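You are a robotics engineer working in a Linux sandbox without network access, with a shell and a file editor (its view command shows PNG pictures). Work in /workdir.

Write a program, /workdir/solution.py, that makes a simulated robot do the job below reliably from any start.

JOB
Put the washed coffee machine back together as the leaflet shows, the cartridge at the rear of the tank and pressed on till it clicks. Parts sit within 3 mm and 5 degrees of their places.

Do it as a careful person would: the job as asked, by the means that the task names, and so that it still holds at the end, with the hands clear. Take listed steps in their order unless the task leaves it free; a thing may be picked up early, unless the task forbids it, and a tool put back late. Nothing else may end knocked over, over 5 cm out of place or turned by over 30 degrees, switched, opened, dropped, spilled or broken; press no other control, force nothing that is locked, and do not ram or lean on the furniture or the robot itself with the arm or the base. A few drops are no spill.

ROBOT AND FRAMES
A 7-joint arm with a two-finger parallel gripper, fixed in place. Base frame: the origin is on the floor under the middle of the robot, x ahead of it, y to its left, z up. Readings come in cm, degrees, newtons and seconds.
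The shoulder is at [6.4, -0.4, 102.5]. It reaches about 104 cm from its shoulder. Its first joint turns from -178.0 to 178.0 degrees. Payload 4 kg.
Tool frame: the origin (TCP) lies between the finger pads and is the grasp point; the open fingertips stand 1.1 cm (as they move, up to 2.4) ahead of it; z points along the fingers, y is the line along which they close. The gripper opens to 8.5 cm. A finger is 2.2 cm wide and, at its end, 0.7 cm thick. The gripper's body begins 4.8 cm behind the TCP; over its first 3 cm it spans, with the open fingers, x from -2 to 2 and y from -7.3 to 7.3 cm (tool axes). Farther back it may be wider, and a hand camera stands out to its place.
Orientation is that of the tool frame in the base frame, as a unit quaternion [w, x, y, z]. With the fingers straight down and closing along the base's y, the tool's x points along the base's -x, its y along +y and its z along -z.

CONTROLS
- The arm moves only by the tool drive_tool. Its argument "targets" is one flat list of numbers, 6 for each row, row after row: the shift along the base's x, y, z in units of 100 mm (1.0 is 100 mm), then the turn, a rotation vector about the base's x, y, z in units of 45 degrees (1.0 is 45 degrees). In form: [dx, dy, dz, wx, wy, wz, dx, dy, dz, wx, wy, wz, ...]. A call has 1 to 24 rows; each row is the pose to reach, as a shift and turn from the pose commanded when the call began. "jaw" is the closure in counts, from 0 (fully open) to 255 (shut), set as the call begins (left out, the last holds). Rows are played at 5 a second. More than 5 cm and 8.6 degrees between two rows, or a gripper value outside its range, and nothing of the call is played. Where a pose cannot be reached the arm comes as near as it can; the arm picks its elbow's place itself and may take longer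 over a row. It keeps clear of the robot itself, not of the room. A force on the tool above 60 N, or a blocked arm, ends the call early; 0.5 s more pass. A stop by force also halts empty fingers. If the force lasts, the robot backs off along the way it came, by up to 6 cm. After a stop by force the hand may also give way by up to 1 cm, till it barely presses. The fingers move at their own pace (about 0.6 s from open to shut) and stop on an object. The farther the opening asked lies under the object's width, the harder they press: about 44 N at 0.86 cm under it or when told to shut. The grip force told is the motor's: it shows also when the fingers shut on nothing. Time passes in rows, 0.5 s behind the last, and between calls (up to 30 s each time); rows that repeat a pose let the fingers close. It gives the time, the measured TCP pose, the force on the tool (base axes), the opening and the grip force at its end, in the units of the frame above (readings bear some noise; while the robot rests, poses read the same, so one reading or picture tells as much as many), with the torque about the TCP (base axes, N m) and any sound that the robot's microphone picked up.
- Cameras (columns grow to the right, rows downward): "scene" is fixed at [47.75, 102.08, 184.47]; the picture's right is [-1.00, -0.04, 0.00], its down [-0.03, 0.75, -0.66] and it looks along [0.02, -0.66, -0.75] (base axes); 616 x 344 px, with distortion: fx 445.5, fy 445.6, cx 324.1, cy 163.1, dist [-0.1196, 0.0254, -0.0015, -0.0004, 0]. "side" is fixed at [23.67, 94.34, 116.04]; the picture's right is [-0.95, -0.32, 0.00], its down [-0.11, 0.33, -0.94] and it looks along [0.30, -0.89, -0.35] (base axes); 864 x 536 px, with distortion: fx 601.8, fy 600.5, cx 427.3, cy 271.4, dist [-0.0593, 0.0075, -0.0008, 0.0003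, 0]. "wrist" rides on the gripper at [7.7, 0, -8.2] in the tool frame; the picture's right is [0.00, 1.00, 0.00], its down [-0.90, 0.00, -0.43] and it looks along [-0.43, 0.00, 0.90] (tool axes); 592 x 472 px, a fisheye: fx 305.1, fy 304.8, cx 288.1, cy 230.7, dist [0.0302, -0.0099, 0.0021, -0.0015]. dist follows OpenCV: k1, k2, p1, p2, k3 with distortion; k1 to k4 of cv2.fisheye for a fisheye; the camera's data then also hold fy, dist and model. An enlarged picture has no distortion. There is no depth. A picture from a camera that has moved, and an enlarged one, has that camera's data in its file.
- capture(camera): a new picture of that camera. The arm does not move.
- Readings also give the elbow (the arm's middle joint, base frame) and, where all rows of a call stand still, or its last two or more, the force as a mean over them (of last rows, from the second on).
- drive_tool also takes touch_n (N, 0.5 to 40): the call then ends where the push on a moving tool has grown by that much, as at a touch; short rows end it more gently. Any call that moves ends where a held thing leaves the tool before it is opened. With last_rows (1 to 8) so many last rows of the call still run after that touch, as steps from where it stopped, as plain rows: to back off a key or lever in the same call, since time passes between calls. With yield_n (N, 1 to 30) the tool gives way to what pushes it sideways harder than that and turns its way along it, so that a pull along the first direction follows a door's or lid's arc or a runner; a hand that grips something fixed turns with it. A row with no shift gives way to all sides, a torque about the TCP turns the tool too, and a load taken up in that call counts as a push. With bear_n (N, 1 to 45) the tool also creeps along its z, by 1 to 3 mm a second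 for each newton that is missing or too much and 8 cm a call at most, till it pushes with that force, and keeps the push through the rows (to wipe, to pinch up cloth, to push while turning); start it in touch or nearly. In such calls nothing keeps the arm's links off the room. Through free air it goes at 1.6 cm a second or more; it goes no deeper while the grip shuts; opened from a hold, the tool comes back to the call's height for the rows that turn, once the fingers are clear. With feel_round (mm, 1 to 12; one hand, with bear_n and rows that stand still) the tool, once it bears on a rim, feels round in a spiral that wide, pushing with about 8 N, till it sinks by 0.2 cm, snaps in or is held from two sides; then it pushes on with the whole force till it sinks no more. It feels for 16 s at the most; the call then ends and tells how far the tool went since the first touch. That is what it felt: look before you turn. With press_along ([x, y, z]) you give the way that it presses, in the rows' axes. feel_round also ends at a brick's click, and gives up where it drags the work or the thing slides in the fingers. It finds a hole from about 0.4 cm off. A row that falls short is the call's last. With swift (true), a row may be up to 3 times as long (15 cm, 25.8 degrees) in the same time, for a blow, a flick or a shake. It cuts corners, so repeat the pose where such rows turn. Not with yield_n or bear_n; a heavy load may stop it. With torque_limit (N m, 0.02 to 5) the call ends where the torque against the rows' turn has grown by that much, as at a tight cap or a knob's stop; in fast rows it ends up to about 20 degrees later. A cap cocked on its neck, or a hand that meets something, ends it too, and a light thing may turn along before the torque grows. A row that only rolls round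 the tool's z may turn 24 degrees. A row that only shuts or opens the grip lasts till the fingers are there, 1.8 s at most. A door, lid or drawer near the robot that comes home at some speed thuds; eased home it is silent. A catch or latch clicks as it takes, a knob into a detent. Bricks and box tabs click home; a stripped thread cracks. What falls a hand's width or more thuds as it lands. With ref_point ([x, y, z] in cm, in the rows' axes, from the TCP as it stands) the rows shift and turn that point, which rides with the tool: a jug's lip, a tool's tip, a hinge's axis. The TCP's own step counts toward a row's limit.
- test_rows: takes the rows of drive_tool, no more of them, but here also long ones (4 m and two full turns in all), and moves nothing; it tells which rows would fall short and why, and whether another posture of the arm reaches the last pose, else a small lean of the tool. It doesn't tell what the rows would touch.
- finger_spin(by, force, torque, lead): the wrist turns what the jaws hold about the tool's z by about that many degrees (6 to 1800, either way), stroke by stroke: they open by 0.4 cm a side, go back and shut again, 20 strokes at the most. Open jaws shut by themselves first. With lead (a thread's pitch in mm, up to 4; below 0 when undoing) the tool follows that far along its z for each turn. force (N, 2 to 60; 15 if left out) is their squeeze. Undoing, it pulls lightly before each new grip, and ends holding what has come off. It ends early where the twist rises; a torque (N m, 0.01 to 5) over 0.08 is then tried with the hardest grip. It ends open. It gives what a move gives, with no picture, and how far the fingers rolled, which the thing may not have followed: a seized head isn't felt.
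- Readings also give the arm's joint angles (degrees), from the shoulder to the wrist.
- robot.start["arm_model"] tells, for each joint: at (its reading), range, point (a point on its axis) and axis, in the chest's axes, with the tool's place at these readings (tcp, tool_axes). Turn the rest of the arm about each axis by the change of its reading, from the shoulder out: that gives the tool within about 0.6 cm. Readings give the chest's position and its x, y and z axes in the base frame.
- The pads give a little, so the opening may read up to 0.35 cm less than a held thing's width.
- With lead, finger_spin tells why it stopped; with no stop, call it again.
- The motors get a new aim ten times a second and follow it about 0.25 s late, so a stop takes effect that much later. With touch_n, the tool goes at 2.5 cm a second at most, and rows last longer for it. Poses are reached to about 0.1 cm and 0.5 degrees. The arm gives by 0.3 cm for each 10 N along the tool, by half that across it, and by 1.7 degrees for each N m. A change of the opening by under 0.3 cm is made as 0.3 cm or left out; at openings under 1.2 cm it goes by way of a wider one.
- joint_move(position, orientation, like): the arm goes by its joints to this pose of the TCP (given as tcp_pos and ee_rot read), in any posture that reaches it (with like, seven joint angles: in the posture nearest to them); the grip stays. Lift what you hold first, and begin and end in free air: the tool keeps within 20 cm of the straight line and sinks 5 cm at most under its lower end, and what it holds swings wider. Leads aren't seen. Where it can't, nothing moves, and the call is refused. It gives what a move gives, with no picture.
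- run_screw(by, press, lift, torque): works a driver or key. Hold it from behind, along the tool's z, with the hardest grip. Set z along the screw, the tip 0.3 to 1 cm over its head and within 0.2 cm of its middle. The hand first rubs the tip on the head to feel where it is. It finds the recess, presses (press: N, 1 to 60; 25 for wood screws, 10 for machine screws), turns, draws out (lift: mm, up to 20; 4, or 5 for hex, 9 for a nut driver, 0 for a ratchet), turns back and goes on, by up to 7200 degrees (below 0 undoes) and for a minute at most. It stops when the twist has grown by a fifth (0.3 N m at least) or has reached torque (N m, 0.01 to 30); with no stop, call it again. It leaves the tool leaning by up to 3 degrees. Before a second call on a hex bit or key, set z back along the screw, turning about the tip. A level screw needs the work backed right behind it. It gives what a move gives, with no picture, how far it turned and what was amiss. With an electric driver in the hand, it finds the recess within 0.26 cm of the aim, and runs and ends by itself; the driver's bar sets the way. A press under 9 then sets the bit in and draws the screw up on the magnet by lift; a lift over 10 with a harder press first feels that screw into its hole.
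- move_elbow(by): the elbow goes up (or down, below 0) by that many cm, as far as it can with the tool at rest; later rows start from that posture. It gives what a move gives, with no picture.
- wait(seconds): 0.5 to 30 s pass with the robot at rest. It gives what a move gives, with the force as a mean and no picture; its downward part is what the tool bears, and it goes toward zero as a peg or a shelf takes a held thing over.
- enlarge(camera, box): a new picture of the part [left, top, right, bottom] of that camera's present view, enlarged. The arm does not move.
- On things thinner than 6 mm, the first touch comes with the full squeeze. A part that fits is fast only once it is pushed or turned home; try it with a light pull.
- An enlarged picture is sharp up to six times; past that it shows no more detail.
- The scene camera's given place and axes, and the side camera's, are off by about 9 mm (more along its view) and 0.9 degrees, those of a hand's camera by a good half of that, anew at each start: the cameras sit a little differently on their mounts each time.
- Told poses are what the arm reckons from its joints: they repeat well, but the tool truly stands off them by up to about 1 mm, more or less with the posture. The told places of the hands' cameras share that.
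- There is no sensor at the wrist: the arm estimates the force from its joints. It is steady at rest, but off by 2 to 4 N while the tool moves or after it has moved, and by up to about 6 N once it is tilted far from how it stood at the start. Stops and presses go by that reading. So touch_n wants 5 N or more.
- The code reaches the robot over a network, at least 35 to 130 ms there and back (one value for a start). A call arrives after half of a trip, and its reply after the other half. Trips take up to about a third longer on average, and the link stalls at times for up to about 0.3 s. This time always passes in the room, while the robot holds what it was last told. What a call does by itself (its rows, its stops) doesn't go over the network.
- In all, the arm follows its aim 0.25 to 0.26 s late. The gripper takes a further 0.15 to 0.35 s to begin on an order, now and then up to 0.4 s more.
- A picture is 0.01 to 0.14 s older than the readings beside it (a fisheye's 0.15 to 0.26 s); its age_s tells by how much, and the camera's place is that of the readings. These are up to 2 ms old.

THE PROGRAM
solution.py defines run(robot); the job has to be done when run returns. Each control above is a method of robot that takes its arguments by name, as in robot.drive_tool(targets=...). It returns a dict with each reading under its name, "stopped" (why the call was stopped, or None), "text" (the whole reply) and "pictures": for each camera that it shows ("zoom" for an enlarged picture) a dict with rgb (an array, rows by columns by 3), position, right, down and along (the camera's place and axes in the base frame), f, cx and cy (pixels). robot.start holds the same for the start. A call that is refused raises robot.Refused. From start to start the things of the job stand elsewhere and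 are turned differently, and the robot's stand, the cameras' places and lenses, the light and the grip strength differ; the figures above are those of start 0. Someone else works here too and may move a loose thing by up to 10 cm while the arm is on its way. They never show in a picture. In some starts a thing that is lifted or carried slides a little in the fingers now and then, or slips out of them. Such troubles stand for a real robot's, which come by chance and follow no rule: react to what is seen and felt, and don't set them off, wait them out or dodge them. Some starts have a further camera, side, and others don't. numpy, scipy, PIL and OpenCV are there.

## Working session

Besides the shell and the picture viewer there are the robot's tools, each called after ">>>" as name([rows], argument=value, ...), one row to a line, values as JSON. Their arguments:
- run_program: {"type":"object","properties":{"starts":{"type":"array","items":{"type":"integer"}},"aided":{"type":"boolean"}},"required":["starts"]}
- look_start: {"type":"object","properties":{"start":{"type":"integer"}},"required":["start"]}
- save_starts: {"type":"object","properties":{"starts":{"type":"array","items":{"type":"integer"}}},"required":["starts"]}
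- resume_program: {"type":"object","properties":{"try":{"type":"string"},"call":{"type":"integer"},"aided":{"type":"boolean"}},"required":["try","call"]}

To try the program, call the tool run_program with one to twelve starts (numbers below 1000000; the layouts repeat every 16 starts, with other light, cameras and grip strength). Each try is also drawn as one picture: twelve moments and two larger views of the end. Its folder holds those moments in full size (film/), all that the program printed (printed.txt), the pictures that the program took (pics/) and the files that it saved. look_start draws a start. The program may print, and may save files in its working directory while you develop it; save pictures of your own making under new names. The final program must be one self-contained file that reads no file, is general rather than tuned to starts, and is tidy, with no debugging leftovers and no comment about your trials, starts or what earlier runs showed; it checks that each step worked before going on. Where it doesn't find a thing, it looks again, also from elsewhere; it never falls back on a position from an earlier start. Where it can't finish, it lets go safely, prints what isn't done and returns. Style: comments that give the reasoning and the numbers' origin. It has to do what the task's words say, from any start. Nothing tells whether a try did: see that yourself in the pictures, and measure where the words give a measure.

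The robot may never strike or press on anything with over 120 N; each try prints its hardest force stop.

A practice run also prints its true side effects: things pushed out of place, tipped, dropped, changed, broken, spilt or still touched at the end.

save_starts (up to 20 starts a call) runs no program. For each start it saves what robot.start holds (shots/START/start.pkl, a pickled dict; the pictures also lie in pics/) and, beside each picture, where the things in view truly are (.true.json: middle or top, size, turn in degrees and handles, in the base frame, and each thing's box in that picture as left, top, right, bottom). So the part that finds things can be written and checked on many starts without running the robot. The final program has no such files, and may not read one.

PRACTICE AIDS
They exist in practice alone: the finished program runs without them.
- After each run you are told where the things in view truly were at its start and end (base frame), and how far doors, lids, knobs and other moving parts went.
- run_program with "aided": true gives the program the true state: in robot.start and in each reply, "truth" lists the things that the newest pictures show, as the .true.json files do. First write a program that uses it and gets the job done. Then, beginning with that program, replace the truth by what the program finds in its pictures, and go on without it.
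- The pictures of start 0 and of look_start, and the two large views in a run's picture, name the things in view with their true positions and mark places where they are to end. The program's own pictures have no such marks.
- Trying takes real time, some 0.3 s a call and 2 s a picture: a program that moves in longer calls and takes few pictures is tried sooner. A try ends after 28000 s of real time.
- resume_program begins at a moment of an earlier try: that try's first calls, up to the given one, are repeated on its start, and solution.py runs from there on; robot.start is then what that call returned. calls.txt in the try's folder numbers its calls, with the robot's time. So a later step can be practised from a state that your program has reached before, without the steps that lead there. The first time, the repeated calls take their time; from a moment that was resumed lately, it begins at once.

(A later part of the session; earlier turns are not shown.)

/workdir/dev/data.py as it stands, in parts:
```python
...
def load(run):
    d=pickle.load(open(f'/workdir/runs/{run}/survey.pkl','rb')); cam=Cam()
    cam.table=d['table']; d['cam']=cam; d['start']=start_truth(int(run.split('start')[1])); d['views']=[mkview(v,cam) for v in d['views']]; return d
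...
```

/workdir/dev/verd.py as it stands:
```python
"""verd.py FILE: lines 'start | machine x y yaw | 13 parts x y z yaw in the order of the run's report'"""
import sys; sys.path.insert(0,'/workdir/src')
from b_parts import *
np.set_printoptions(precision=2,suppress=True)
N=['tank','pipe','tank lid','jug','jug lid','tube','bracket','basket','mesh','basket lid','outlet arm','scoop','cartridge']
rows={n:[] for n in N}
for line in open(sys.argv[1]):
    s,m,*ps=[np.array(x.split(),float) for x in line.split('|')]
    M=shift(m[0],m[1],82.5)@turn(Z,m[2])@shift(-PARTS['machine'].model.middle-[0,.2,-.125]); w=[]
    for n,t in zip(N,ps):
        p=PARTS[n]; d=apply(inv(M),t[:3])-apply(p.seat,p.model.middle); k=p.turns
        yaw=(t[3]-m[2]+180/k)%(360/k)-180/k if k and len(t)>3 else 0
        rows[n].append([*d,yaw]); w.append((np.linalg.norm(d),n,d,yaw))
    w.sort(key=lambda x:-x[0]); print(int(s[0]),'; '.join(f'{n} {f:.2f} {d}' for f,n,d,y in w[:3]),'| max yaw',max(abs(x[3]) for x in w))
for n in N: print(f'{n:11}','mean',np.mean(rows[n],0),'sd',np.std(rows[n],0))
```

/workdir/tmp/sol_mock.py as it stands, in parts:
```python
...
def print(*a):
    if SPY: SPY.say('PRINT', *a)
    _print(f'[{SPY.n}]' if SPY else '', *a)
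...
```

```bash
cd /workdir; cat > tmp/v042.txt <<'E'
2040|61.1 0.8 -74|58.8 9.0 90.0 -74|58.8 9.0 91.2|58.9 8.9 95.6 -74|62.9 -5.9 80.6 -74|62.4 -3.9 85.0|62.5 -3.9 82.8|61.8 -1.7 89.3 -74|62.5 -3.9 90.2|62.4 -4.1 90.0|62.5 -4.0 94.5|60.7 2.4 97.0 -74|55.5 1.5 81.2 -72|61.9 9.8 89.8
2042|59.4 -6.3 -92|59.8 2.1 90.0 -92|59.8 2.1 91.2|59.8 2.1 95.6 88|59.2 -13.2 80.6 -92|59.3 -11.3 85.0|59.3 -11.4 82.8|59.3 -8.9 89.3 -92|59.2 -11.4 90.2|59.3 -11.5 90.0|59.2 -11.4 94.5|59.5 -4.6 97.0 -92|54.3 -3.9 81.2 -92|63.0 2.0 89.8
2043|55.3 41.6 -49|49.7 47.9 90.0 -49|49.7 48.0 91.2|49.8 48.0 95.6 -49|59.8 36.3 80.6 -49|58.6 37.8 85.0|58.6 37.8 82.8|57.0 39.6 89.3 -49|58.5 37.8 90.2|58.4 37.8 90.0|58.5 37.8 94.5|54.1 42.9 97.0 -49|49.9 39.9 81.2 -50|52.1 50.0 89.8
2044|67.9 17.8 -89|67.8 26.4 90.0 -89|67.7 26.4 91.2|67.8 26.5 95.6 -89|68.1 10.9 80.6 -89|68.0 12.8 85.0|68.0 12.8 82.8|68.0 15.2 89.3 -89|68.0 12.9 90.2|68.1 13.0 90.0|68.0 12.9 94.5|67.9 19.6 97.0 -89|62.6 19.9 81.2 -90|71.0 26.5 89.8
2045|67.3 0.5 -91|67.4 9.0 90.0 -91|67.4 9.0 91.2|67.4 8.9 95.6 89|67.2 -6.5 80.6 -91|67.2 -4.4 85.0|67.3 -4.4 82.8|67.3 -2.1 89.3 -91|67.2 -4.4 90.2|67.3 -4.4 90.0|67.2 -4.5 94.5|67.3 2.3 97.0 -91|62.2 2.7 81.2 -92|70.6 8.9 89.8
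2046|68.9 -3.2 -88|68.6 5.3 90.0 -88|68.5 5.4 91.2|68.6 5.4 95.6 92|69.2 -10.0 80.6 -88|69.1 -8.1 85.0|69.1 -8.1 82.8|69.1 -5.7 89.3 -88|69.1 -8.0 90.2|69.1 -8.0 90.0|69.1 -8.1 94.5|68.8 -1.4 97.0 -88|63.7 -1.1 81.2 -90|71.8 5.5 89.8
2047|79.1 16.9 -1|70.7 17.1 90.0 -1|70.7 17.1 91.2|70.7 17.1 95.6 -2|86.1 16.8 80.6 -1|84.2 16.9 85.0|84.2 16.9 82.8|81.7 16.9 89.3 -1|84.1 16.9 90.2|84.2 16.8 90.0|84.1 16.9 94.5|77.4 17.0 97.0 -1|76.8 11.8 81.2 -4|70.7 20.3 89.7
2048|64.1 0.5 -98|65.4 8.9 90.0 -98|65.4 8.9 91.2|65.4 9.0 95.6 -98|63.1 -6.3 80.6 -98|63.4 -4.4 85.0|63.4 -4.4 82.8|63.7 -2.0 89.3 -98|63.4 -4.3 90.2|63.4 -4.4 90.0|63.3 -4.4 94.5|64.3 2.2 97.0 -99|59.1 3.5 81.3 -99|68.5 8.5 89.8
2049|68.8 2.3 -96|69.7 10.8 90.0 -96|69.6 10.8 91.2|69.6 10.8 95.6 -96|68.0 -4.6 80.6 -96|68.2 -2.7 85.0|68.2 -2.8 82.8|68.5 -0.3 89.3 -96|68.2 -2.6 90.2|68.2 -2.6 90.0|68.2 -2.6 94.5|68.9 4.1 97.0 -96|63.8 5.0 81.2 -97|72.9 10.5 89.8
E
cd dev; python3 verd.py ../tmp/v042.txt; cd ..; cmp solution.py tmp/sol_042.py && echo same; ls runs/042_start2041 runs/042_start2041/film; tail -32 runs/042_start2041/calls.txt | cut -c1-220
```

```text
2040 tank lid 0.17 [ 0.11  0.12 -0.07]; jug 0.16 [ 0.1  -0.12 -0.03]; outlet arm 0.15 [ 0.1   0.06 -0.1 ] | max yaw 2.0
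2042 mesh 0.22 [ 0.2   0.08 -0.03]; cartridge 0.17 [0.08 0.11 0.1 ]; basket lid 0.16 [ 0.15 -0.02 -0.03] | max yaw 0
2043 mesh 0.18 [-0.1  -0.15 -0.03]; cartridge 0.16 [ 0.06 -0.1   0.1 ]; jug 0.15 [ 0.12 -0.08 -0.03] | max yaw 1.0
2044 mesh 0.23 [-0.2   0.12 -0.03]; tank lid 0.22 [-0.2   0.05 -0.07]; cartridge 0.18 [-0.14  0.05  0.1 ] | max yaw 1.0
2045 jug 0.17 [ 0.17  0.02 -0.03]; scoop 0.15 [ 0.09  0.06 -0.1 ]; mesh 0.14 [-0.1   0.09 -0.03] | max yaw 1.0
2046 basket 0.21 [-0.2   0.03 -0.07]; mesh 0.20 [-0.2   0.03 -0.03]; bracket 0.17 [-0.09  0.11 -0.09] | max yaw 2.0
2047 jug 0.17 [ 0.17  0.02 -0.03]; jug lid 0.13 [0.1  0.09 0.  ]; tube 0.13 [ 0.1   0.09 -0.  ] | max yaw 3.0
2048 scoop 0.18 [-0.07 -0.17 -0.  ]; basket 0.17 [-0.15 -0.03 -0.07]; tank lid 0.16 [-0.1   0.1  -0.07] | max yaw 1.0
2049 tube 0.15 [ 0.13 -0.06 -0.  ]; outlet arm 0.14 [-0.05 -0.09 -0.1 ]; jug 0.14 [ 0.11 -0.07 -0.03] | max yaw 1.0
tank        mean [0.01 0.03 0.   0.  ] sd [0.06 0.06 0.   0.  ]
pipe        mean [-0.01  0.    0.    0.  ] sd [0.07 0.08 0.   0.  ]
tank lid    mean [ 0.    0.04 -0.07 -0.11] sd [0.11 0.07 0.   0.31]
jug         mean [ 0.09 -0.01 -0.03  0.  ] sd [0.06 0.07 0.   0.  ]
jug lid     mean [-0.02  0.01  0.    0.  ] sd [0.07 0.05 0.   0.  ]
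tube        mean [ 0.    0.03 -0.    0.  ] sd [0.09 0.05 0.   0.  ]
bracket     mean [-0.01  0.01 -0.09  0.  ] sd [0.04 0.05 0.   0.  ]
basket      mean [-0.07 -0.   -0.07  0.  ] sd [0.08 0.05 0.   0.  ]
mesh        mean [-0.04 -0.01 -0.03  0.  ] sd [0.13 0.09 0.   0.  ]
basket lid  mean [ 0.03 -0.02 -0.03  0.  ] sd [0.06 0.06 0.   0.  ]
outlet arm  mean [ 0.   -0.01 -0.1  -0.11] sd [0.05 0.05 0.   0.31]
scoop       mean [-0.01 -0.01 -0.09 -0.89] sd [0.05 0.07 0.03 1.29]
cartridge   mean [-0.01  0.02  0.09  0.  ] sd [0.08 0.06 0.03 0.  ]
same
runs/042_start2041:
calls.txt
film
film.png
pics
printed.txt
solution.py

runs/042_start2041/film:
00_0s.png
01_21s.png
02_39s.png
03_60s.png
04_95s.png
05_116s.png
06_130s.png
07_167s.png
08_191s.png
09_231s.png
10_258s.png
11_309s.png
120 246.8 s joint_move
121 247.6 s drive_tool
122 247.7 s enlarge
123 254.3 s joint_move
124 255.1 s drive_tool
125 255.2 s enlarge
126 257.9 s joint_move
127 258.7 s drive_tool
128 258.8 s enlarge
129 261.8 s joint_move
130 264.6 s joint_move
131 265.4 s drive_tool
132 265.5 s enlarge
133 283.3 s joint_move
134 284.0 s drive_tool
135 284.1 s enlarge
136 286.3 s joint_move
137 287.1 s drive_tool
138 287.1 s enlarge
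139 288.9 s joint_move
140 289.6 s drive_tool
141 289.7 s enlarge
142 291.2 s joint_move
143 292.0 s drive_tool
144 292.0 s enlarge
145 294.7 s joint_move
146 295.5 s drive_tool
147 295.6 s enlarge
148 298.8 s joint_move
149 299.6 s drive_tool
150 299.6 s enlarge
151 309.2 s drive_tool
```

View /workdir/runs/042_start2041/film.png

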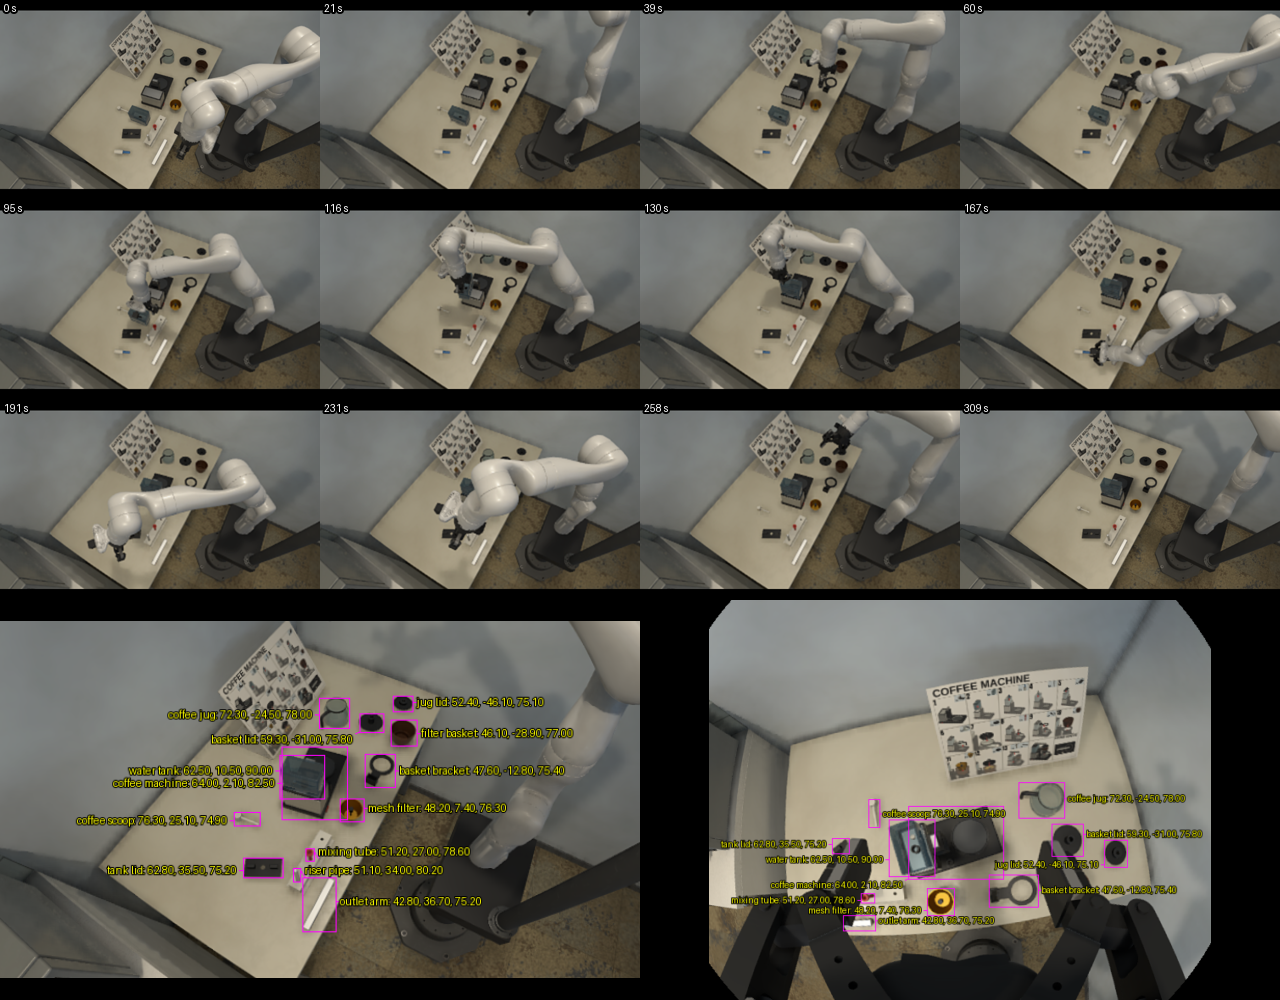

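```bash
cd /workdir; awk '$2>150 && $2<215' runs/042_start2041/calls.txt | cut -c1-200; cat runs/042_start2041/printed.txt; ls runs/042_start2041/pics | tr '\n' ' ' | cut -c1-2500
```

```text
69 151.8 s joint_move
70 156.2 s joint_move
71 158.3 s drive_tool
72 158.3 s enlarge
73 158.5 s enlarge
74 163.4 s drive_tool
75 163.5 s enlarge
76 166.5 s drive_tool
77 166.6 s enlarge
78 169.3 s drive_tool
79 171.4 s drive_tool
80 172.8 s drive_tool
81 172.9 s enlarge
82 179.7 s drive_tool
83 181.7 s drive_tool
84 185.6 s joint_move
85 189.1 s joint_move
86 191.4 s drive_tool
87 192.2 s drive_tool
88 192.3 s enlarge
89 196.1 s joint_move
90 196.9 s drive_tool
91 196.9 s enlarge
92 200.3 s joint_move
93 203.6 s joint_move
94 204.4 s drive_tool
95 204.4 s enlarge
96 210.9 s joint_move
97 211.7 s drive_tool
98 211.7 s enlarge
99 214.8 s joint_move
Trying again: the cartridge has slipped out of the fingers.
Stopping: the cartridge is nowhere to be seen.
Not done: cartridge, pipe, tank lid, jug, jug lid, tube, bracket, basket, mesh, basket lid, scoop, outlet arm.
000_scene.json 000_scene.png 000_side.json 000_side.png 000_wrist.json 000_wrist.png 004_zoom.json 004_zoom.png 007_zoom.json 007_zoom.png 011_zoom.json 011_zoom.png 014_zoom.json 014_zoom.png 018_zoom.json 018_zoom.png 021_zoom.json 021_zoom.png 025_zoom.json 025_zoom.png 028_zoom.json 028_zoom.png 033_zoom.json 033_zoom.png 038_zoom.json 038_zoom.png 044_zoom.json 044_zoom.png 048_zoom.json 048_zoom.png 052_zoom.json 052_zoom.png 053_zoom.json 053_zoom.png 054_zoom.json 054_zoom.png 056_zoom.json 056_zoom.png 059_zoom.json 059_zoom.png 064_zoom.json 064_zoom.png 071_zoom.json 071_zoom.png 072_zoom.json 072_zoom.png 074_zoom.json 074_zoom.png 081_zoom.json 081_zoom.png 089_zoom.json 089_zoom.png 090_zoom.json 090_zoom.png 092_zoom.json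 092_zoom.png 095_zoom.json 095_zoom.png 099_zoom.json 099_zoom.png 108_zoom.json 108_zoom.png 111_zoom.json 111_zoom.png 116_zoom.json 116_zoom.png 119_zoom.json 119_zoom.png 123_zoom.json 123_zoom.png 126_zoom.json 126_zoom.png 130_zoom.json 130_zoom.png 133_zoom.json 133_zoom.png 136_zoom.json 136_zoom.png 139_zoom.json 139_zoom.png 143_zoom.json 143_zoom.png 146_zoom.json 146_zoom.png 149_zoom.json 149_zoom.png 153_zoom.json 153_zoom.png 157_zoom.json 157_zoom.png 161_zoom.json 161_zoom.png 164_zoom.json 164_zoom.png 167_zoom.json 167_zoom.png 170_zoom.json 170_zoom.png 173_zoom.json 173_zoom.png 177_zoom.json 177_zoom.png 
```

View /workdir/runs/042_start2048/film.png

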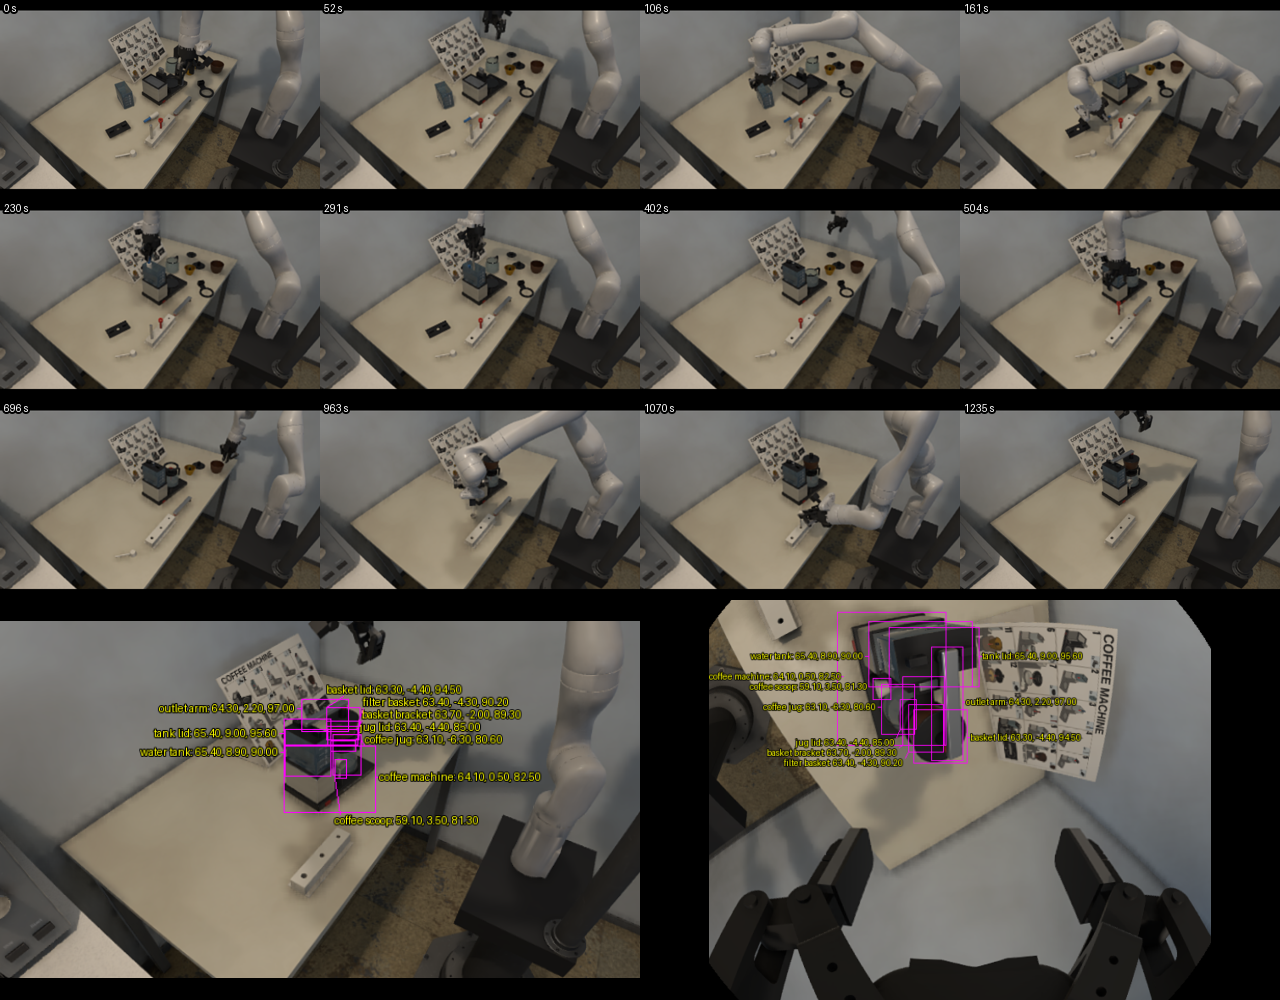

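```bash
cd /workdir; cat src/h_job.py
```

```text
from g_look import *


# ----------------------------------------------------------------------------------------
# The job.
# ----------------------------------------------------------------------------------------
# The force reading is off by up to 4 N in motion, so a touch counts from this much (N) on.
TOUCH = 7.0
# Steps of a quarter centimetre (cm a row): the arm runs on by one and a quarter after a touch, 10 N.
CREEP = 0.25
# A part waits this far (cm) over the rim of its seat while the camera lines it up.
HOVER = 1.2
# The job allows 0.3 cm and 5 degrees; this leaves room for the camera's error.
WITHIN = (0.21, 3.7)
# These parts' seats leave them no room to be off to the side, once they are down.
SNUG = ('tank', 'pipe', 'tank lid', 'bracket', 'basket', 'scoop', 'outlet arm')


class Job(Lookout):
    def __init__(self, robot):
        super().__init__(robot)
        self.surveyed = self.reviewed = False
        # For each part in the machine that has been checked: whether it sits well.
        self.checked = {}
        # How often each part has missed its seat, and how often it has been set right there.
        self.misses, self.mends = dict.fromkeys(ORDER, 0), dict.fromkeys(ORDER, 0)

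    # ------------------------------------------------------------------ seats
    def in_machine(self, name):
        return self.scene.bases.get(name) == 'machine'

    def top(self, name):
        model, pose = self.scene.bodies([name])[0]
        return apply(pose, model.points[:, 2].max() * Z)

    def seat(self, name):
        """Where a part is to go: its place in the machine, moved as its carrier stands off its own."""
        poses, part = self.scene.poses, PARTS[name]
        pose = poses['machine'] @ part.seat
        if not self.in_machine(part.carrier):
            return pose
        carrier = PARTS[part.carrier]
        entry = apply(part.seat, part.rim * Z)
        origin = apply(poses[part.carrier] @ inv(carrier.seat), entry) if carrier.turns else apply(
            poses[part.carrier], (0, 0, entry[2] - carrier.seat[2, 3]))
        towards = poses[part.carrier if carrier.turns else 'machine'][:3, 0]
        if name == 'outlet arm':
            towards = self.top('basket lid') - origin
        return shift(*origin[:2], pose[2, 3]) @ turn(Z, heading(towards))

    def target(self, name):
        """Where a part is to end: if it has the room, half way from its carrier's middle to its own
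        place in the machine, so that the two parts' errors don't add up."""
        return line(self.seat(name), self.scene.poses['machine'] @ PARTS[name].seat, 3)[int(PARTS[name].loose)]

    def station_pose(self, name, station):
        if station.base == 'block':
            return self.scene.poses['block'] @ inv(station.planner.block) @ station.pose
        return self.seat(name) if station.base else station.pose

    def settle(self, name, views):
        """Measures where a seated part stands, within the play that its seat leaves it."""
        part = PARTS[name]
        seat = self.scene.poses['machine'] @ self.holders[name]['machine']
        far, lean, spin = part.play
        if name == 'pipe' and self.in_machine('tank lid'):
            # The hole in the lid holds it upright.
            lean /= 4
        guess = refine(views, Guess([(part.model, seat)], [far, far, 0, lean, lean, spin * bool(part.turns)], seat),
                       self.others(name), 0.3)
        moved = inv(seat) @ guess.pose
        if guess.support > SURE and np.all(np.abs(np.r_[moved[:3, 3], rotvec(moved)]) < 2 * guess.give + 0.1):
            self.scene.poses[name] = guess.pose
            return guess.support
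        return 0

    # ------------------------------------------------------------------ the part in the hand
    def pads(self):
        """The middle of where the pads press."""
        return self.arm.pose @ shift(0, 0, fingertip(self.arm.opening) - 0.6)

    def refit_held(self, view):
        """Corrects how the part sits in the hand. The pads centre it between them; it can only
        slide along them and swing about the line along which they close. The camera sees a slide
        towards itself poorly, so the part is taken to have stayed unless it clearly hasn't.
        Tells whether it is where it now seems, as far as the view can show."""
        (model, pose), pads, others = self.in_hand()[0], self.pads(), self.scene.bodies()
        best = Guess([(model, pose)], [0.03, 0.03, 0.03, 0.3, 0.5, 0.4], pads)
        fit([view], [best], others, 0.1)
        if best.count < FEW:
            return True
        most = best.support
        for drop, swing in itertools.product((0, 0.6), (0, -8, 8, -18, 18)):
            start = shift(0, 0, -drop) @ pads @ turn(Y, swing) @ inv(pads) @ pose
            guess = Guess([(model, start)], [0.2, 0.04, 0.2, 1, 3, 1.5], pads)
            fit([view], [guess], others, 0.35)
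            # Among so many poses, a wrong one may well fit a little better by chance.
            merit = guess.support - 0.05 * bool(drop or swing)
            if merit > most + 0.04:
                best, most = guess, merit
            # A part that has missed its seat isn't where it seemed to be, so then all the starts are tried.
            if best.support > 0.65 and not self.misses[self.held]:
                break
        if best.support > 0.35:
            self.grip = inv(best.pose) @ self.arm.pose
        return best.support > 0.35

    # ------------------------------------------------------------------ taking
    def slide(self, name, goal):
        """Slides and turns a flat part to that pose on the table. Pressed lightly on its top, the open
        fingers' tips hold it better than the table does."""
        arm, (model, pose) = self.arm, self.scene.bodies([name])[0]
        top = apply(pose, model.points)[:, 2].max() + fingertip(FULL_OPENING)
        here, there = (np.r_[apply(place, model.middle)[:2], top] for place in (pose, goal))
        bearing, spin, ways = heading(here - arm.shoulder), rotvec(goal @ inv(pose))[2], []
        # Far out the hand has to lean, about the line through its tips; it is upright by the time it turns.
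        for lean, side in itertools.product((0, 10, 20, 30, 40), (0, 180)):
            first, last = (turn(Z, bearing) @ turn(Y, -angle) @ turn(Z, side) @ FINGERS_DOWN for angle in (lean, 0))
            ways.append(np.array([*line(shift(here) @ first, shift(there) @ last),
                                  *(shift(there) @ turn(Z, angle) @ last for angle in np.linspace(0, spin, 20))]))
        way = min(ways, key=lambda way: np.minimum(arm.strain(way), 50).mean()
                  + 50 * (self.scene.clearance(arm_balls(arm, way, self.balls(FULL_OPENING)), [name]) < 0.3).mean())
        self.travel(shift(0, 0, HOVER) @ way[0], FULL_OPENING, [name])
        arm.glide(shift(0, 0, -0.6) @ way[0], CREEP, touch_n=TOUCH)
        arm.bear(TOUCH)
        arm.play(paced(shift(0, 0, arm.pose[2, 3] - top) @ way, 1.0), bear_n=TOUCH, press_along=[0, 0, -1])
        self.scene.poses[name] = goal
        self.lose(name)
        arm.play(paced(arm.rise(arm.pose, 3)))

    def grasp(self, name):
        """Shuts the fingers on a part; returns the station that it is at. None if it had to be slid first."""
        arm, scene, model = self.arm, self.scene, PARTS[name].model
        station, pose, tool, width, grip = Planner(arm, scene, name).next_step(self.seat(name), name not in self.untold)
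        if station.tilts:
            return self.slide(name, pose)
        aim = inv(scene.poses[name]) @ tool
        try:
            self.travel(tool @ shift(0, 0, -station.approach), opened(width, station.gap), [name, 'machine'])
        except Trouble:
            scene.failed.append(tool)
            raise
        # It is looked at twice more on the way in, as it may be moved at any time.
        for back in (2.5, 0):
            middle = apply(scene.poses[name], model.middle)
            if self.refit(name, [self.view(middle, model.reach + 1.5)], 0.5) > 1.0:
                raise Trouble(f'the {name} has been moved')
            goal = scene.poses[name] @ aim
            beside = goal @ shift(0, 0, (inv(goal) @ arm.pose)[2, 3])
            rows = [*paced(line(arm.pose, beside, 2), 0.4), *paced(line(beside, goal @ shift(0, 0, -back), 2), 0.45)]
            arm.play(rows + rows[-1:], touch_n=TOUCH)
            short = -(inv(goal) @ arm.pose)[2, 3] - back
            if short > 0.3:
                arm.glide(goal @ shift(0, 0, -station.approach))
                raise self.bump(tool, f'the fingers met something {short:.1f} cm short of the {name}')
        arm.open_to(max(width - 1.2, 0))
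        if not -0.45 < arm.opening - width < 0.35 or arm.opening < 0.08:
            felt = arm.opening
            self.let_go(width, station)
            self.lose(name)
            scene.failed.append(tool)
            raise Trouble(f'the fingers shut to {felt:.1f} cm on the {name}, not to {width:.1f}')
        # The pads centre the part between them, but along them it stays where it was seen.
        miss = inv(goal) @ arm.pose
        self.grip, self.width = grip @ shift(miss[:3, 3] * [1, 0, 1]) @ turn(Y, rotvec(miss)[1]), arm.opening
        return station

    def take(self, name):
        arm, scene, model = self.arm, self.scene, PARTS[name].model
        if name in self.untold:
            self.tell_ends(name)
        try:
            station = self.grasp(name)
        except NoGrip:
            # A fresh look may show more room round it.
            self.lose(name)
            raise
        if station is None:
            return
        if station.base == 'block':
            self.holders[name]['block'] = inv(scene.poses['block']) @ scene.poses[name]
        self.held, start, perched = name, arm.pose, name in scene.perched
        scene.remove(name)
        # The heaviest part weighs a few newtons; a pull far over that means that it is caught.
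        arm.glide(shift(0, 0, station.depth + HOVER) @ start, 1.0, **({'touch_n': 20} if station.base or perched else {}))
        self.feel_held()
        if arm.stopped:
            arm.glide(start, 0.5, touch_n=BUMP)
            self.lose(name)
            self.let_go(self.width, station)
            raise self.bump(start, f'the {name} is caught')
        self.refit_held(self.view(apply(self.in_hand()[0][1], model.middle), model.reach + 1))

    def let_go(self, width, station):
        """Opens the fingers and draws them back along their length."""
        self.arm.open_to(opened(width, station.gap) + 0.1)
        self.held = None
        self.arm.glide(self.arm.pose @ shift(0, 0, -station.approach), 1.0)

    # ------------------------------------------------------------------ putting
    def put(self, name, to_seat):
        """Brings the held part to its seat, or to the next place on its way there."""
        arm, scene, width = self.arm, self.scene, self.width
        station, pose, tool, _, _ = Planner(arm, scene, name, (self.grip, width)).next_step(self.seat(name), to_seat)
        fall = (pose - station.pose)[2, 3]
        likeness, roll = inv(station.pose) @ shift(0, 0, -fall) @ pose, inv(pose @ self.grip) @ tool

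        def tool_at(height):
            return shift(0, 0, height) @ self.station_pose(name, station) @ likeness @ self.grip @ roll

        hover = station.depth + HOVER
        if station.base:
            self.holders[name][station.base] = inv(scene.poses[station.base]) @ station.pose @ likeness
        self.come_inland(station.pose)
        try:
            self.travel(tool_at(hover), watch=[station.base or 'machine'])
        except Trouble:
            scene.failed.append(tool)
            raise
        for _ in range(3):
            self.line_up(name, station)
            miss = inv(tool_at(hover)) @ arm.pose
            far, angle = np.linalg.norm(miss[:3, 3]), np.linalg.norm(rotvec(miss))
            if far > 2 or angle > 12:
                raise Trouble(f'the {name} is {far:.1f} cm and {angle:.0f} degrees off its line')
            arm.glide(tool_at(hover), 0.5)
            if far < 0.3 and angle < 1.5:
                break
        pressed_on = name == 'cartridge' and station.base == 'machine'
        arm.clicked &= not pressed_on
        left = self.lower(name, station, tool_at, fall)
        if left or (pressed_on and not self.press()):
            # A press that fails leaves the part askew in the fingers, so it counts as two misses.
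            self.misses[name] += 1 if left else 2
            arm.glide(tool_at(hover), 1.0, touch_n=20)
            message = f'the {name} stops {left:.1f} cm short' if left else "the cartridge doesn't go on"
            if station.base == 'block':
                self.lose('block')
            raise Trouble(message) if station.base else self.bump(tool, message)
        self.held, scene.poses[name] = None, self.station_pose(name, station) @ likeness
        if station.base:
            self.holders[name][station.base] = inv(scene.poses[station.base]) @ scene.poses[name]
            scene.bases[name] = station.base
        if pressed_on:
            self.straighten()
        if name == 'tank lid' and self.in_machine(name):
            scene.poses['pipe'] = self.seat('pipe')
        self.let_go(width, station)
        if station.tilts:
            self.lose(name)
        elif station.base != 'machine':
            model, pose = scene.bodies([name])[0]
            self.refit(name, [self.view(apply(pose, model.middle), model.reach + 2)])

    def line_up(self, name, station):
        """Measures the part in the hand and what it is to go into, in one picture."""
        model, pose = self.in_hand()[0]
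        entry = apply(self.station_pose(name, station), station.depth * Z)
        view = self.view((entry + apply(pose, model.middle)) / 2, max(model.reach + 2, 7))
        if not self.refit_held(view) and station.base:
            self.misses[name] += 1
            raise Trouble(f"the {name} isn't seen where it was in the hand")
        if station.base:
            self.refit(station.base, [view], 0.35)
        if station.base == 'machine':
            for thing in filter(self.in_machine, (PARTS[name].carrier, PARTS[name].guide)):
                self.settle(thing, [view])

    def lead(self, name, height):
        """How far aside a part goes, at that height over its seat, to fetch its guide."""
        seat = self.seat(name)
        if name == 'tank lid':
            # The pipe may lean by half a centimetre; the lid's hole takes it and sets it upright.
            return (self.top('pipe') - seat[:3, 3]) * [1, 1, 0] * np.interp(height, (1.0, 1.8), (0, 1))
        if name == 'outlet arm':
            # Once the socket is on the pipe, which gives by 0.2 cm, the nozzle seeks the lid's knob.
            miss = (apply(inv(seat), self.top('basket lid')) - NOZZLE)[0]
            return np.clip(miss, -0.2, 0.2) * seat[:3, 0] * np.interp(height, (0.7, 1.0), (1, 0))
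        return 0

    def sink(self, name, station, tool_at, fall, aside):
        """Lowers the part till it touches, that far aside of its line."""
        arm, seating = self.arm, station.base == 'machine'
        near = fall + min(PARTS[name].rim / 2, 0.5)
        way = [shift(aside + (self.lead(name, height) if seating else 0)) @ tool_at(height)
               for height in np.r_[np.arange((arm.pose - tool_at(0))[2, 3], near, -CREEP), near]]
        if arm.play(way, touch_n=TOUCH):
            # The last millimetres go slowly, and only as far past the seat as its height may be wrong:
            # a firm push would shake the parts under this one out of place.
            end = shift(aside) @ tool_at(fall or (-0.2 if seating else -0.5))
            end = self.target(name) @ inv(self.seat(name)) @ end if seating else end
            arm.play([*line(way[-1], end, 8), end], touch_n=TOUCH)

    def lower(self, name, station, tool_at, fall):
        """Lowers the part by feel, and seeks the way in where it stops on a rim. Returns how far
        short it stays, 0 if it is home."""
        arm, seating = self.arm, station.base == 'machine'
        # Home and stuck are told apart a good half of the way up the rim; the cartridge has its last 0.8 cm pressed.
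        slack = 0.3 if fall else min(0.6 * PARTS[name].rim, 0.7) if seating else 1.0
        slack += 0.8 * (name == 'cartridge' and seating)
        # Feeling round may take the hand deeper than there is room, or drag the jug round on its plate.
        # Then single spots on a spiral are tried.
        pokes = fall > 1 or (seating and name in ('jug lid', 'tube'))
        for attempt in range(9 if pokes else 3 if station.base else 1):
            if not attempt:
                self.sink(name, station, tool_at, fall, np.zeros(3))
            elif pokes:
                aside = 0.1 * np.sqrt(attempt) * radial(137.5 * attempt)
                arm.play([shift(0, 0, 0.6) @ arm.pose, shift(aside) @ tool_at(fall + left + 0.6)])
                self.sink(name, station, tool_at, fall, aside)
            else:
                arm.bear(9, feel_round=1 + 3 * attempt)
            self.feel_held()
            left = (arm.pose - tool_at(fall))[2, 3]
            if left < slack:
                if attempt and seating and not pokes:
                    # Feeling round has pushed the part, and those under it, to the end of their play.
                    middle = self.target(name) @ inv(self.seat(name)) @ tool_at(fall + left + 0.2)
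                    arm.glide(middle, CREEP / 2, touch_n=TOUCH)
                return 0
        return left

    def press(self):
        """Presses the cartridge on, step by step up to the 45 N of the hardest push fit, till it clicks.
        Tells whether it may be home: then it mustn't be lifted, as the tank would come along."""
        arm, start = self.arm, self.arm.pose
        for force in (12, 17, 22, 27, 31, 35, 40, 45):
            sunk = (start - arm.pose)[2, 3]
            # Sinking by twice the spigot's height, the hand can only be sliding down the handle.
            if arm.clicked or sunk > 1.7:
                break
            if force == 27 and sunk < 0.15:
                # It doesn't give at all, so it stands on the spigot's edge.
                arm.bear(force, feel_round=4)
            else:
                # The arm gives sideways under the push, which would cock the cartridge.
                arm.bear(force, (start - arm.pose)[:2, 3])
        arm.bear(5)
        return arm.clicked or (start - arm.pose)[2, 3] > 0.6

    def straighten(self):
        """The cartridge rocks on its spigot and stays as it is left, so its top is moved over its
        foot: by sight if the camera can tell, else by where the pads hold it."""
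        arm, poses = self.arm, self.scene.poses
        for _ in range(4):
            if self.looks_steeply():
                self.settle('cartridge', [self.view(apply(poses['cartridge'], 7.5 * Z), 3.5)])
                top = self.top('cartridge')
            else:
                pose = arm.pose @ inv(self.grip)
                top = apply(pose, (inv(pose) @ self.pads())[2, 3] * Z)
            lean = (top - self.seat('cartridge')[:3, 3]) * [1, 1, 0]
            if np.linalg.norm(lean) < 0.15:
                break
            arm.glide(shift(-lean) @ arm.pose, 0.3, touch_n=BUMP)
            poses['cartridge'] = self.seat('cartridge')

    def turn_jug(self):
        """Turns and slides the jug to its place without lifting it, as other parts are in it."""
        station = self.grasp('jug')
        pose, goal = self.arm.pose @ inv(self.grip), self.target('jug')
        here, there = (apply(place, 4 * Z) * [1, 1, 0] for place in (pose, goal))
        self.arm.glide(shift(there) @ turn(Z, rotvec(goal @ inv(pose))[2]) @ shift(-here) @ self.arm.pose, CREEP, touch_n=BUMP)
        self.scene.poses['jug'] = self.arm.pose @ inv(self.grip)
        self.let_go(self.width, station)

    # ------------------------------------------------------------------ checking
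    def measure(self, name, views, leeway=0.0):
        """Fits a part in the machine both as seated and as lying anyhow; keeps the better pose.
        Returns its support and whether it is in its place, give or take that `leeway` (cm)."""
        part, scene, target = PARTS[name], self.scene, self.target(name)
        support = self.settle(name, views)
        free = refine(views, self.guess(name), self.others(name), 0.5)
        # With more freedom a fit always does a little better, the more so the fewer edges it has.
        if free.support > max(support + 0.05 + 8 / (free.count + 10), SEEN):
            support, scene.poses[name] = free.support, free.pose
        pose = scene.poses[name]
        # The nozzle goes half a centimetre into the lid's knob, unless it stands on the rim.
        if name == 'outlet arm' and (self.top('basket lid') - apply(pose, NOZZLE))[2] < 0.25 - leeway:
            return support, False
        miss = apply(pose, part.model.middle) - apply(target, part.model.middle)
        far = np.linalg.norm(miss * ([0.4, 0.4, 1] if name in SNUG else 1))
        angle = min(offset(part.model, pose, target @ likeness, part.turns)[1] for likeness in part.likenesses())
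        return support, far < WITHIN[0] + leeway and angle < WITHIN[1]

    def sits(self, name):
        """Whether a part sits well: by a look from where the hand is or, in doubt, from all round."""
        model, pose = self.scene.bodies([name])[0]
        views = [self.view(apply(pose, model.middle), model.reach + 2)]
        support, placed_well = self.measure(name, views)
        # Only its handle shows how the jug is turned.
        plain = name != 'jug' or views[0].shows(apply(pose, JUG_HANDLE), self.others(name)).mean() >= 0.5
        if not (placed_well and plain and support > GOOD and self.looks_steeply() and self.edge_count(name, views) > FEW):
            views = self.look_round(apply(pose, model.middle + model.half * Z), 26, model.reach + 4, 3, of=(name, pose))
            # One view tells little about depth, so what it has made of the pose is dropped.
            self.scene.poses[name] = pose
            self.refit('machine', views)
            support, placed_well = self.measure(name, views)
        if support < SEEN:
            self.lose(name)
            raise Trouble(f'the {name} is not in its seat')
        return placed_well and (name != 'cartridge' or self.arm.clicked)

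    def review(self):
        """Looks the machine over from three sides, for parts that have come out of place. From that far,
        the camera's error is larger."""
        views = self.look_round(apply(self.scene.poses['machine'], 13 * Z), 34, 17, 3)
        self.refit('machine', views)
        seated = list(filter(self.in_machine, ORDER))
        # A part that is mostly covered by now can't be judged again.
        for name in [name for name in seated if name in self.checked and self.edge_count(name, views) > FEW * len(views)]:
            support, placed_well = self.measure(name, views, leeway=0.15)
            self.checked[name] &= placed_well
            if support < SEEN:
                self.lose(name)
            elif not placed_well and name in ('jug', 'scoop', seated[-1]):
                # With a handle, or nothing on top of it, it can still be set right.
                del self.checked[name]
        self.bumped = False

    # ------------------------------------------------------------------ the steps
    def step(self):
        """Does the next thing that is to be done; tells whether there was one."""
        if not self.surveyed:
            self.survey()
            self.surveyed = True
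        self.find_lost()
        self.checked = {name: well for name, well in self.checked.items() if self.in_machine(name)}
        name = next((name for name in ORDER if name not in self.checked), None)
        if self.checked and (self.bumped or not (name or self.reviewed)):
            self.review()
            self.reviewed = not name
        elif self.held:
            # After two misses the part is set down and taken again, for a grip that is known exactly.
            again = self.misses[self.held] >= 2
            self.misses[self.held] *= not again
            self.put(self.held, to_seat=self.held == name and not again and name not in self.untold)
        elif name is None:
            return False
        elif not self.in_machine(name):
            self.take(name)
        elif (well := self.sits(name)) or self.mends[name] >= 2:
            self.checked[name] = well
            if name == 'tube':
                # The round jug may have turned on its plate as its lid and the tube were put in.
                self.mends['jug'] = 0
                del self.checked['jug']
        else:
            self.mends[name] += 1
            print(f"The {name} doesn't sit well and is set right.")
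            if name == 'cartridge' and (self.arm.clicked or (self.scene.poses[name] - self.seat(name))[2, 3] < 0.35):
                station = self.grasp(name)
                self.press()
                self.straighten()
                self.let_go(self.width, station)
            elif name == 'jug' and self.in_machine('jug lid'):
                self.turn_jug()
            else:
                self.take(name)
        return True

    def work(self):
        """Takes step after step. Each part is allowed thirty steps and eight troubles; having no grip counts as three."""
        troubles, steps = collections.Counter(), collections.Counter()
        while True:
            stage = len(self.checked)
            steps[stage] += 1
            if steps[stage] > 30 or troubles[stage] > 8:
                raise Trouble('trying again is of no use')
            try:
                if not self.step():
                    return
            except Missing:
                raise
            except Trouble as trouble:
                print(f'Trying again: {trouble}.')
                troubles[stage] += 3 if isinstance(trouble, NoGrip) else 1

    def stand_down(self):
        """Sets down what is in the hand and lifts the hand clear."""
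        arm = self.arm
            if self.held and 'machine' in self.scene.poses:
                self.put(self.held, to_seat=False)
        with contextlib.suppress(Trouble):
            if self.held:
                # With no better place to be reached, it goes on whatever is under it.
                arm.glide(shift(0, 0, self.scene.height - arm.pose[2, 3]) @ arm.pose, 2 * CREEP, touch_n=TOUCH)
                arm.open_to(opened(self.width))
            arm.play(paced(arm.rise(arm.pose, 12)), touch_n=BUMP)


def run(robot):
    job = Job(robot)
    try:
        job.work()
    except Exception as trouble:
        # Whatever has gone wrong, the hand still has to let go safely.
        print(f'Stopping: {trouble}.')
    job.stand_down()
    open_steps = [name for name in ORDER if not job.checked.get(name)]
    print(f'Not done: {", ".join(open_steps)}.' if open_steps else 'The coffee machine is together again.')
```

```bash
cd /workdir; python3 - <<'E'
from PIL import Image
import json
ns=['074_zoom','081_zoom','089_zoom','090_zoom','092_zoom','095_zoom','099_zoom','108_zoom']
W=320
im=Image.new('RGB',(W*4,W*2))
for i,n in enumerate(ns):
    im.paste(Image.open(f'runs/042_start2041/pics/{n}.png').convert('RGB').resize((W,W)),((i%4)*W,(i//4)*W))
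    d=json.load(open(f'runs/042_start2041/pics/{n}.json')); print(n,{k:d[k] for k in d if k in('position','along','age_s','f','time_s')})
im.save('tmp/m2041.png')
E
grep -n "def come_inland" -A28 src/g_look.py; grep -n "def travel" -A60 src/g_look.py
```

```text
074_zoom {'position': [69.21, 3.84, 104.85], 'along': [-0.0798, 0.4286, -0.8999], 'f': 434.1, 'age_s': 0.203}
081_zoom {'position': [69.17, 4.03, 105.61], 'along': [-0.085, 0.4253, -0.901], 'f': 426.6, 'age_s': 0.222}
089_zoom {'position': [50.04, 44.88, 102.17], 'along': [0.4384, 0.0509, -0.8974], 'f': 1103.3, 'age_s': 0.209}
090_zoom {'position': [50.04, 44.88, 102.16], 'along': [0.4384, 0.0509, -0.8974], 'f': 228.2, 'age_s': 0.225}
092_zoom {'position': [50.09, 44.91, 91.89], 'along': [0.4352, 0.0405, -0.8994], 'f': 916.4, 'age_s': 0.225}
095_zoom {'position': [52.63, 45.65, 89.65], 'along': [0.4403, 0.0466, -0.8966], 'f': 772.2, 'age_s': 0.198}
099_zoom {'position': [54.42, 46.15, 89.16], 'along': [0.4395, 0.0459, -0.8971], 'f': 728.5, 'age_s': 0.214}
108_zoom {'position': [57.31, 52.48, 115.96], 'along': [0.0169, -0.1836, -0.9829], 'f': 512.6, 'age_s': 0.211}
113:    def come_inland(self, bound_for):
114-        """Draws the held part away from the table's front edge before it is raised, as it could fall to the
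115-        floor there if it slipped. It goes as far and as low as there is room, but not past its goal."""
116-        arm, table, (model, pose) = self.arm, self.scene.table, self.in_hand()[0]
117-        here, there = (apply(inv(table) @ place, model.middle) for place in (pose, bound_for))
118-        steps, best = np.arange(0, min(there[1], INLAND - TABLE_HALF[1]) - here[1]), (1.5, None)
119-        for side, climb in itertools.product((0, -0.6, 0.6, -1.2, 1.2), (0.15, 0.5, 1)) if len(steps) else ():
120-            way = np.array([shift(far * table[:3, :3] @ (side, 1, climb)) @ arm.pose for far in steps])
121-            gaps = self.scene.clearance(arm_balls(arm, way, self.balls()))
122-            count = np.argmin([*(gaps > np.minimum(2.5, gaps[0] - 0.1 + 0.1 * steps)) & (arm.strain(way) < 3), False])
123-            merit = (count - 1) * (1 - 0.4 * climb - 0.1 * abs(side - np.sign(there[0] - here[0])))
124-            best = max(best, (merit, way[:count]), key=lambda choice: choice[0])
125-        if best[1] is not None:
126-            arm.play(paced(best[1], 2.0), touch_n=BUMP)
127-            self.feel_held()
128-            if arm.stopped:
129-                raise self.bump(best[1][-1], f'the {self.held} met something')
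130-
131-    def edge_away(self):
132-        """Moves the hand by 2 cm: up, back or aside, whichever way has the most room."""
133-        arm = self.arm
134-        ways = [Z, -arm.pose[:3, 2], *(unit(radial(side) + Z / 3) for side in range(0, 360, 45))]
135-        poses = np.array([[shift(far * way) @ arm.pose for far in (1, 2)] for way in ways])
136-        room = self.scene.clearance(arm_balls(arm, poses, self.balls())).sum(1)
137-        arm.glide(poses[room.argmax(), 1], touch_n=BUMP)
138-
139-    def bump(self, goal, message):
140-        """The trouble of a hand that didn't get to its goal. Things near it are then in doubt."""
141-        self.scene.failed.append(goal)
78:    def travel(self, goal, opening=None, watch=()):
79-        """Goes up, over and, by feel, down to a pose. Before it goes down it sets the fingers and
80-        checks that the things in `watch` are still in their places."""
81-        arm, may_rise = self.arm, True
82-        hands = [self.balls(width) for width in (np.linspace(arm.opening, opening, 4) if opening else [None])]
83-        # The arm picks its elbow's place as it rises, so the swing is worked out again up there.
84-        for legs_left in range(8, -1, -1):
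85-            way = route(arm, self.scene, goal, hands, self.least, may_rise and legs_left, self.held, legs_left > 3)
86-            if way is None:
87-                self.scene.failed.append(goal)
88-                self.edge_away()
89-                raise Trouble('there is no free way for the arm')
90-            up, angles, down = way
91-            if len(up) > 1:
92-                may_rise = arm.play(paced(up))
93-            else:
94-                may_rise = arm.swing(angles, arm.forward(angles[-1:])[0] if down is None else down[0])
95-            self.feel_held()
96-            if arm.stopped or not (may_rise or len(up) > 1):
97-                raise self.bump(goal, f'the arm was stopped on its way: {arm.stopped or "out of reach"}')
98-            if len(up) == 1 and down is not None:
99-                break
100-        if opening:
101-            arm.open_to(opening)
102-            if arm.opening > opening + 0.4:
103-                arm.open_to(arm.opening + 1)
104-                raise self.bump(goal, 'there is something between the fingers')
105-        if watch:
106-            self.confirm(watch)
107-        if not arm.play([*paced(down), goal] if len(down) > 1 else [goal], touch_n=BUMP):
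108-            self.feel_held()
109-            arm.glide(shift(0, 0, 2) @ arm.pose)
110-            raise self.bump(goal, 'the hand met something on its way down')
111-        self.feel_held()
112-
113-    def come_inland(self, bound_for):
114-        """Draws the held part away from the table's front edge before it is raised, as it could fall to the
115-        floor there if it slipped. It goes as far and as low as there is room, but not past its goal."""
116-        arm, table, (model, pose) = self.arm, self.scene.table, self.in_hand()[0]
117-        here, there = (apply(inv(table) @ place, model.middle) for place in (pose, bound_for))
118-        steps, best = np.arange(0, min(there[1], INLAND - TABLE_HALF[1]) - here[1]), (1.5, None)
119-        for side, climb in itertools.product((0, -0.6, 0.6, -1.2, 1.2), (0.15, 0.5, 1)) if len(steps) else ():
120-            way = np.array([shift(far * table[:3, :3] @ (side, 1, climb)) @ arm.pose for far in steps])
121-            gaps = self.scene.clearance(arm_balls(arm, way, self.balls()))
122-            count = np.argmin([*(gaps > np.minimum(2.5, gaps[0] - 0.1 + 0.1 * steps)) & (arm.strain(way) < 3), False])
123-            merit = (count - 1) * (1 - 0.4 * climb - 0.1 * abs(side - np.sign(there[0] - here[0])))
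124-            best = max(best, (merit, way[:count]), key=lambda choice: choice[0])
125-        if best[1] is not None:
126-            arm.play(paced(best[1], 2.0), touch_n=BUMP)
127-            self.feel_held()
128-            if arm.stopped:
129-                raise self.bump(best[1][-1], f'the {self.held} met something')
130-
131-    def edge_away(self):
132-        """Moves the hand by 2 cm: up, back or aside, whichever way has the most room."""
133-        arm = self.arm
134-        ways = [Z, -arm.pose[:3, 2], *(unit(radial(side) + Z / 3) for side in range(0, 360, 45))]
135-        poses = np.array([[shift(far * way) @ arm.pose for far in (1, 2)] for way in ways])
136-        room = self.scene.clearance(arm_balls(arm, poses, self.balls())).sum(1)
137-        arm.glide(poses[room.argmax(), 1], touch_n=BUMP)
138-
```

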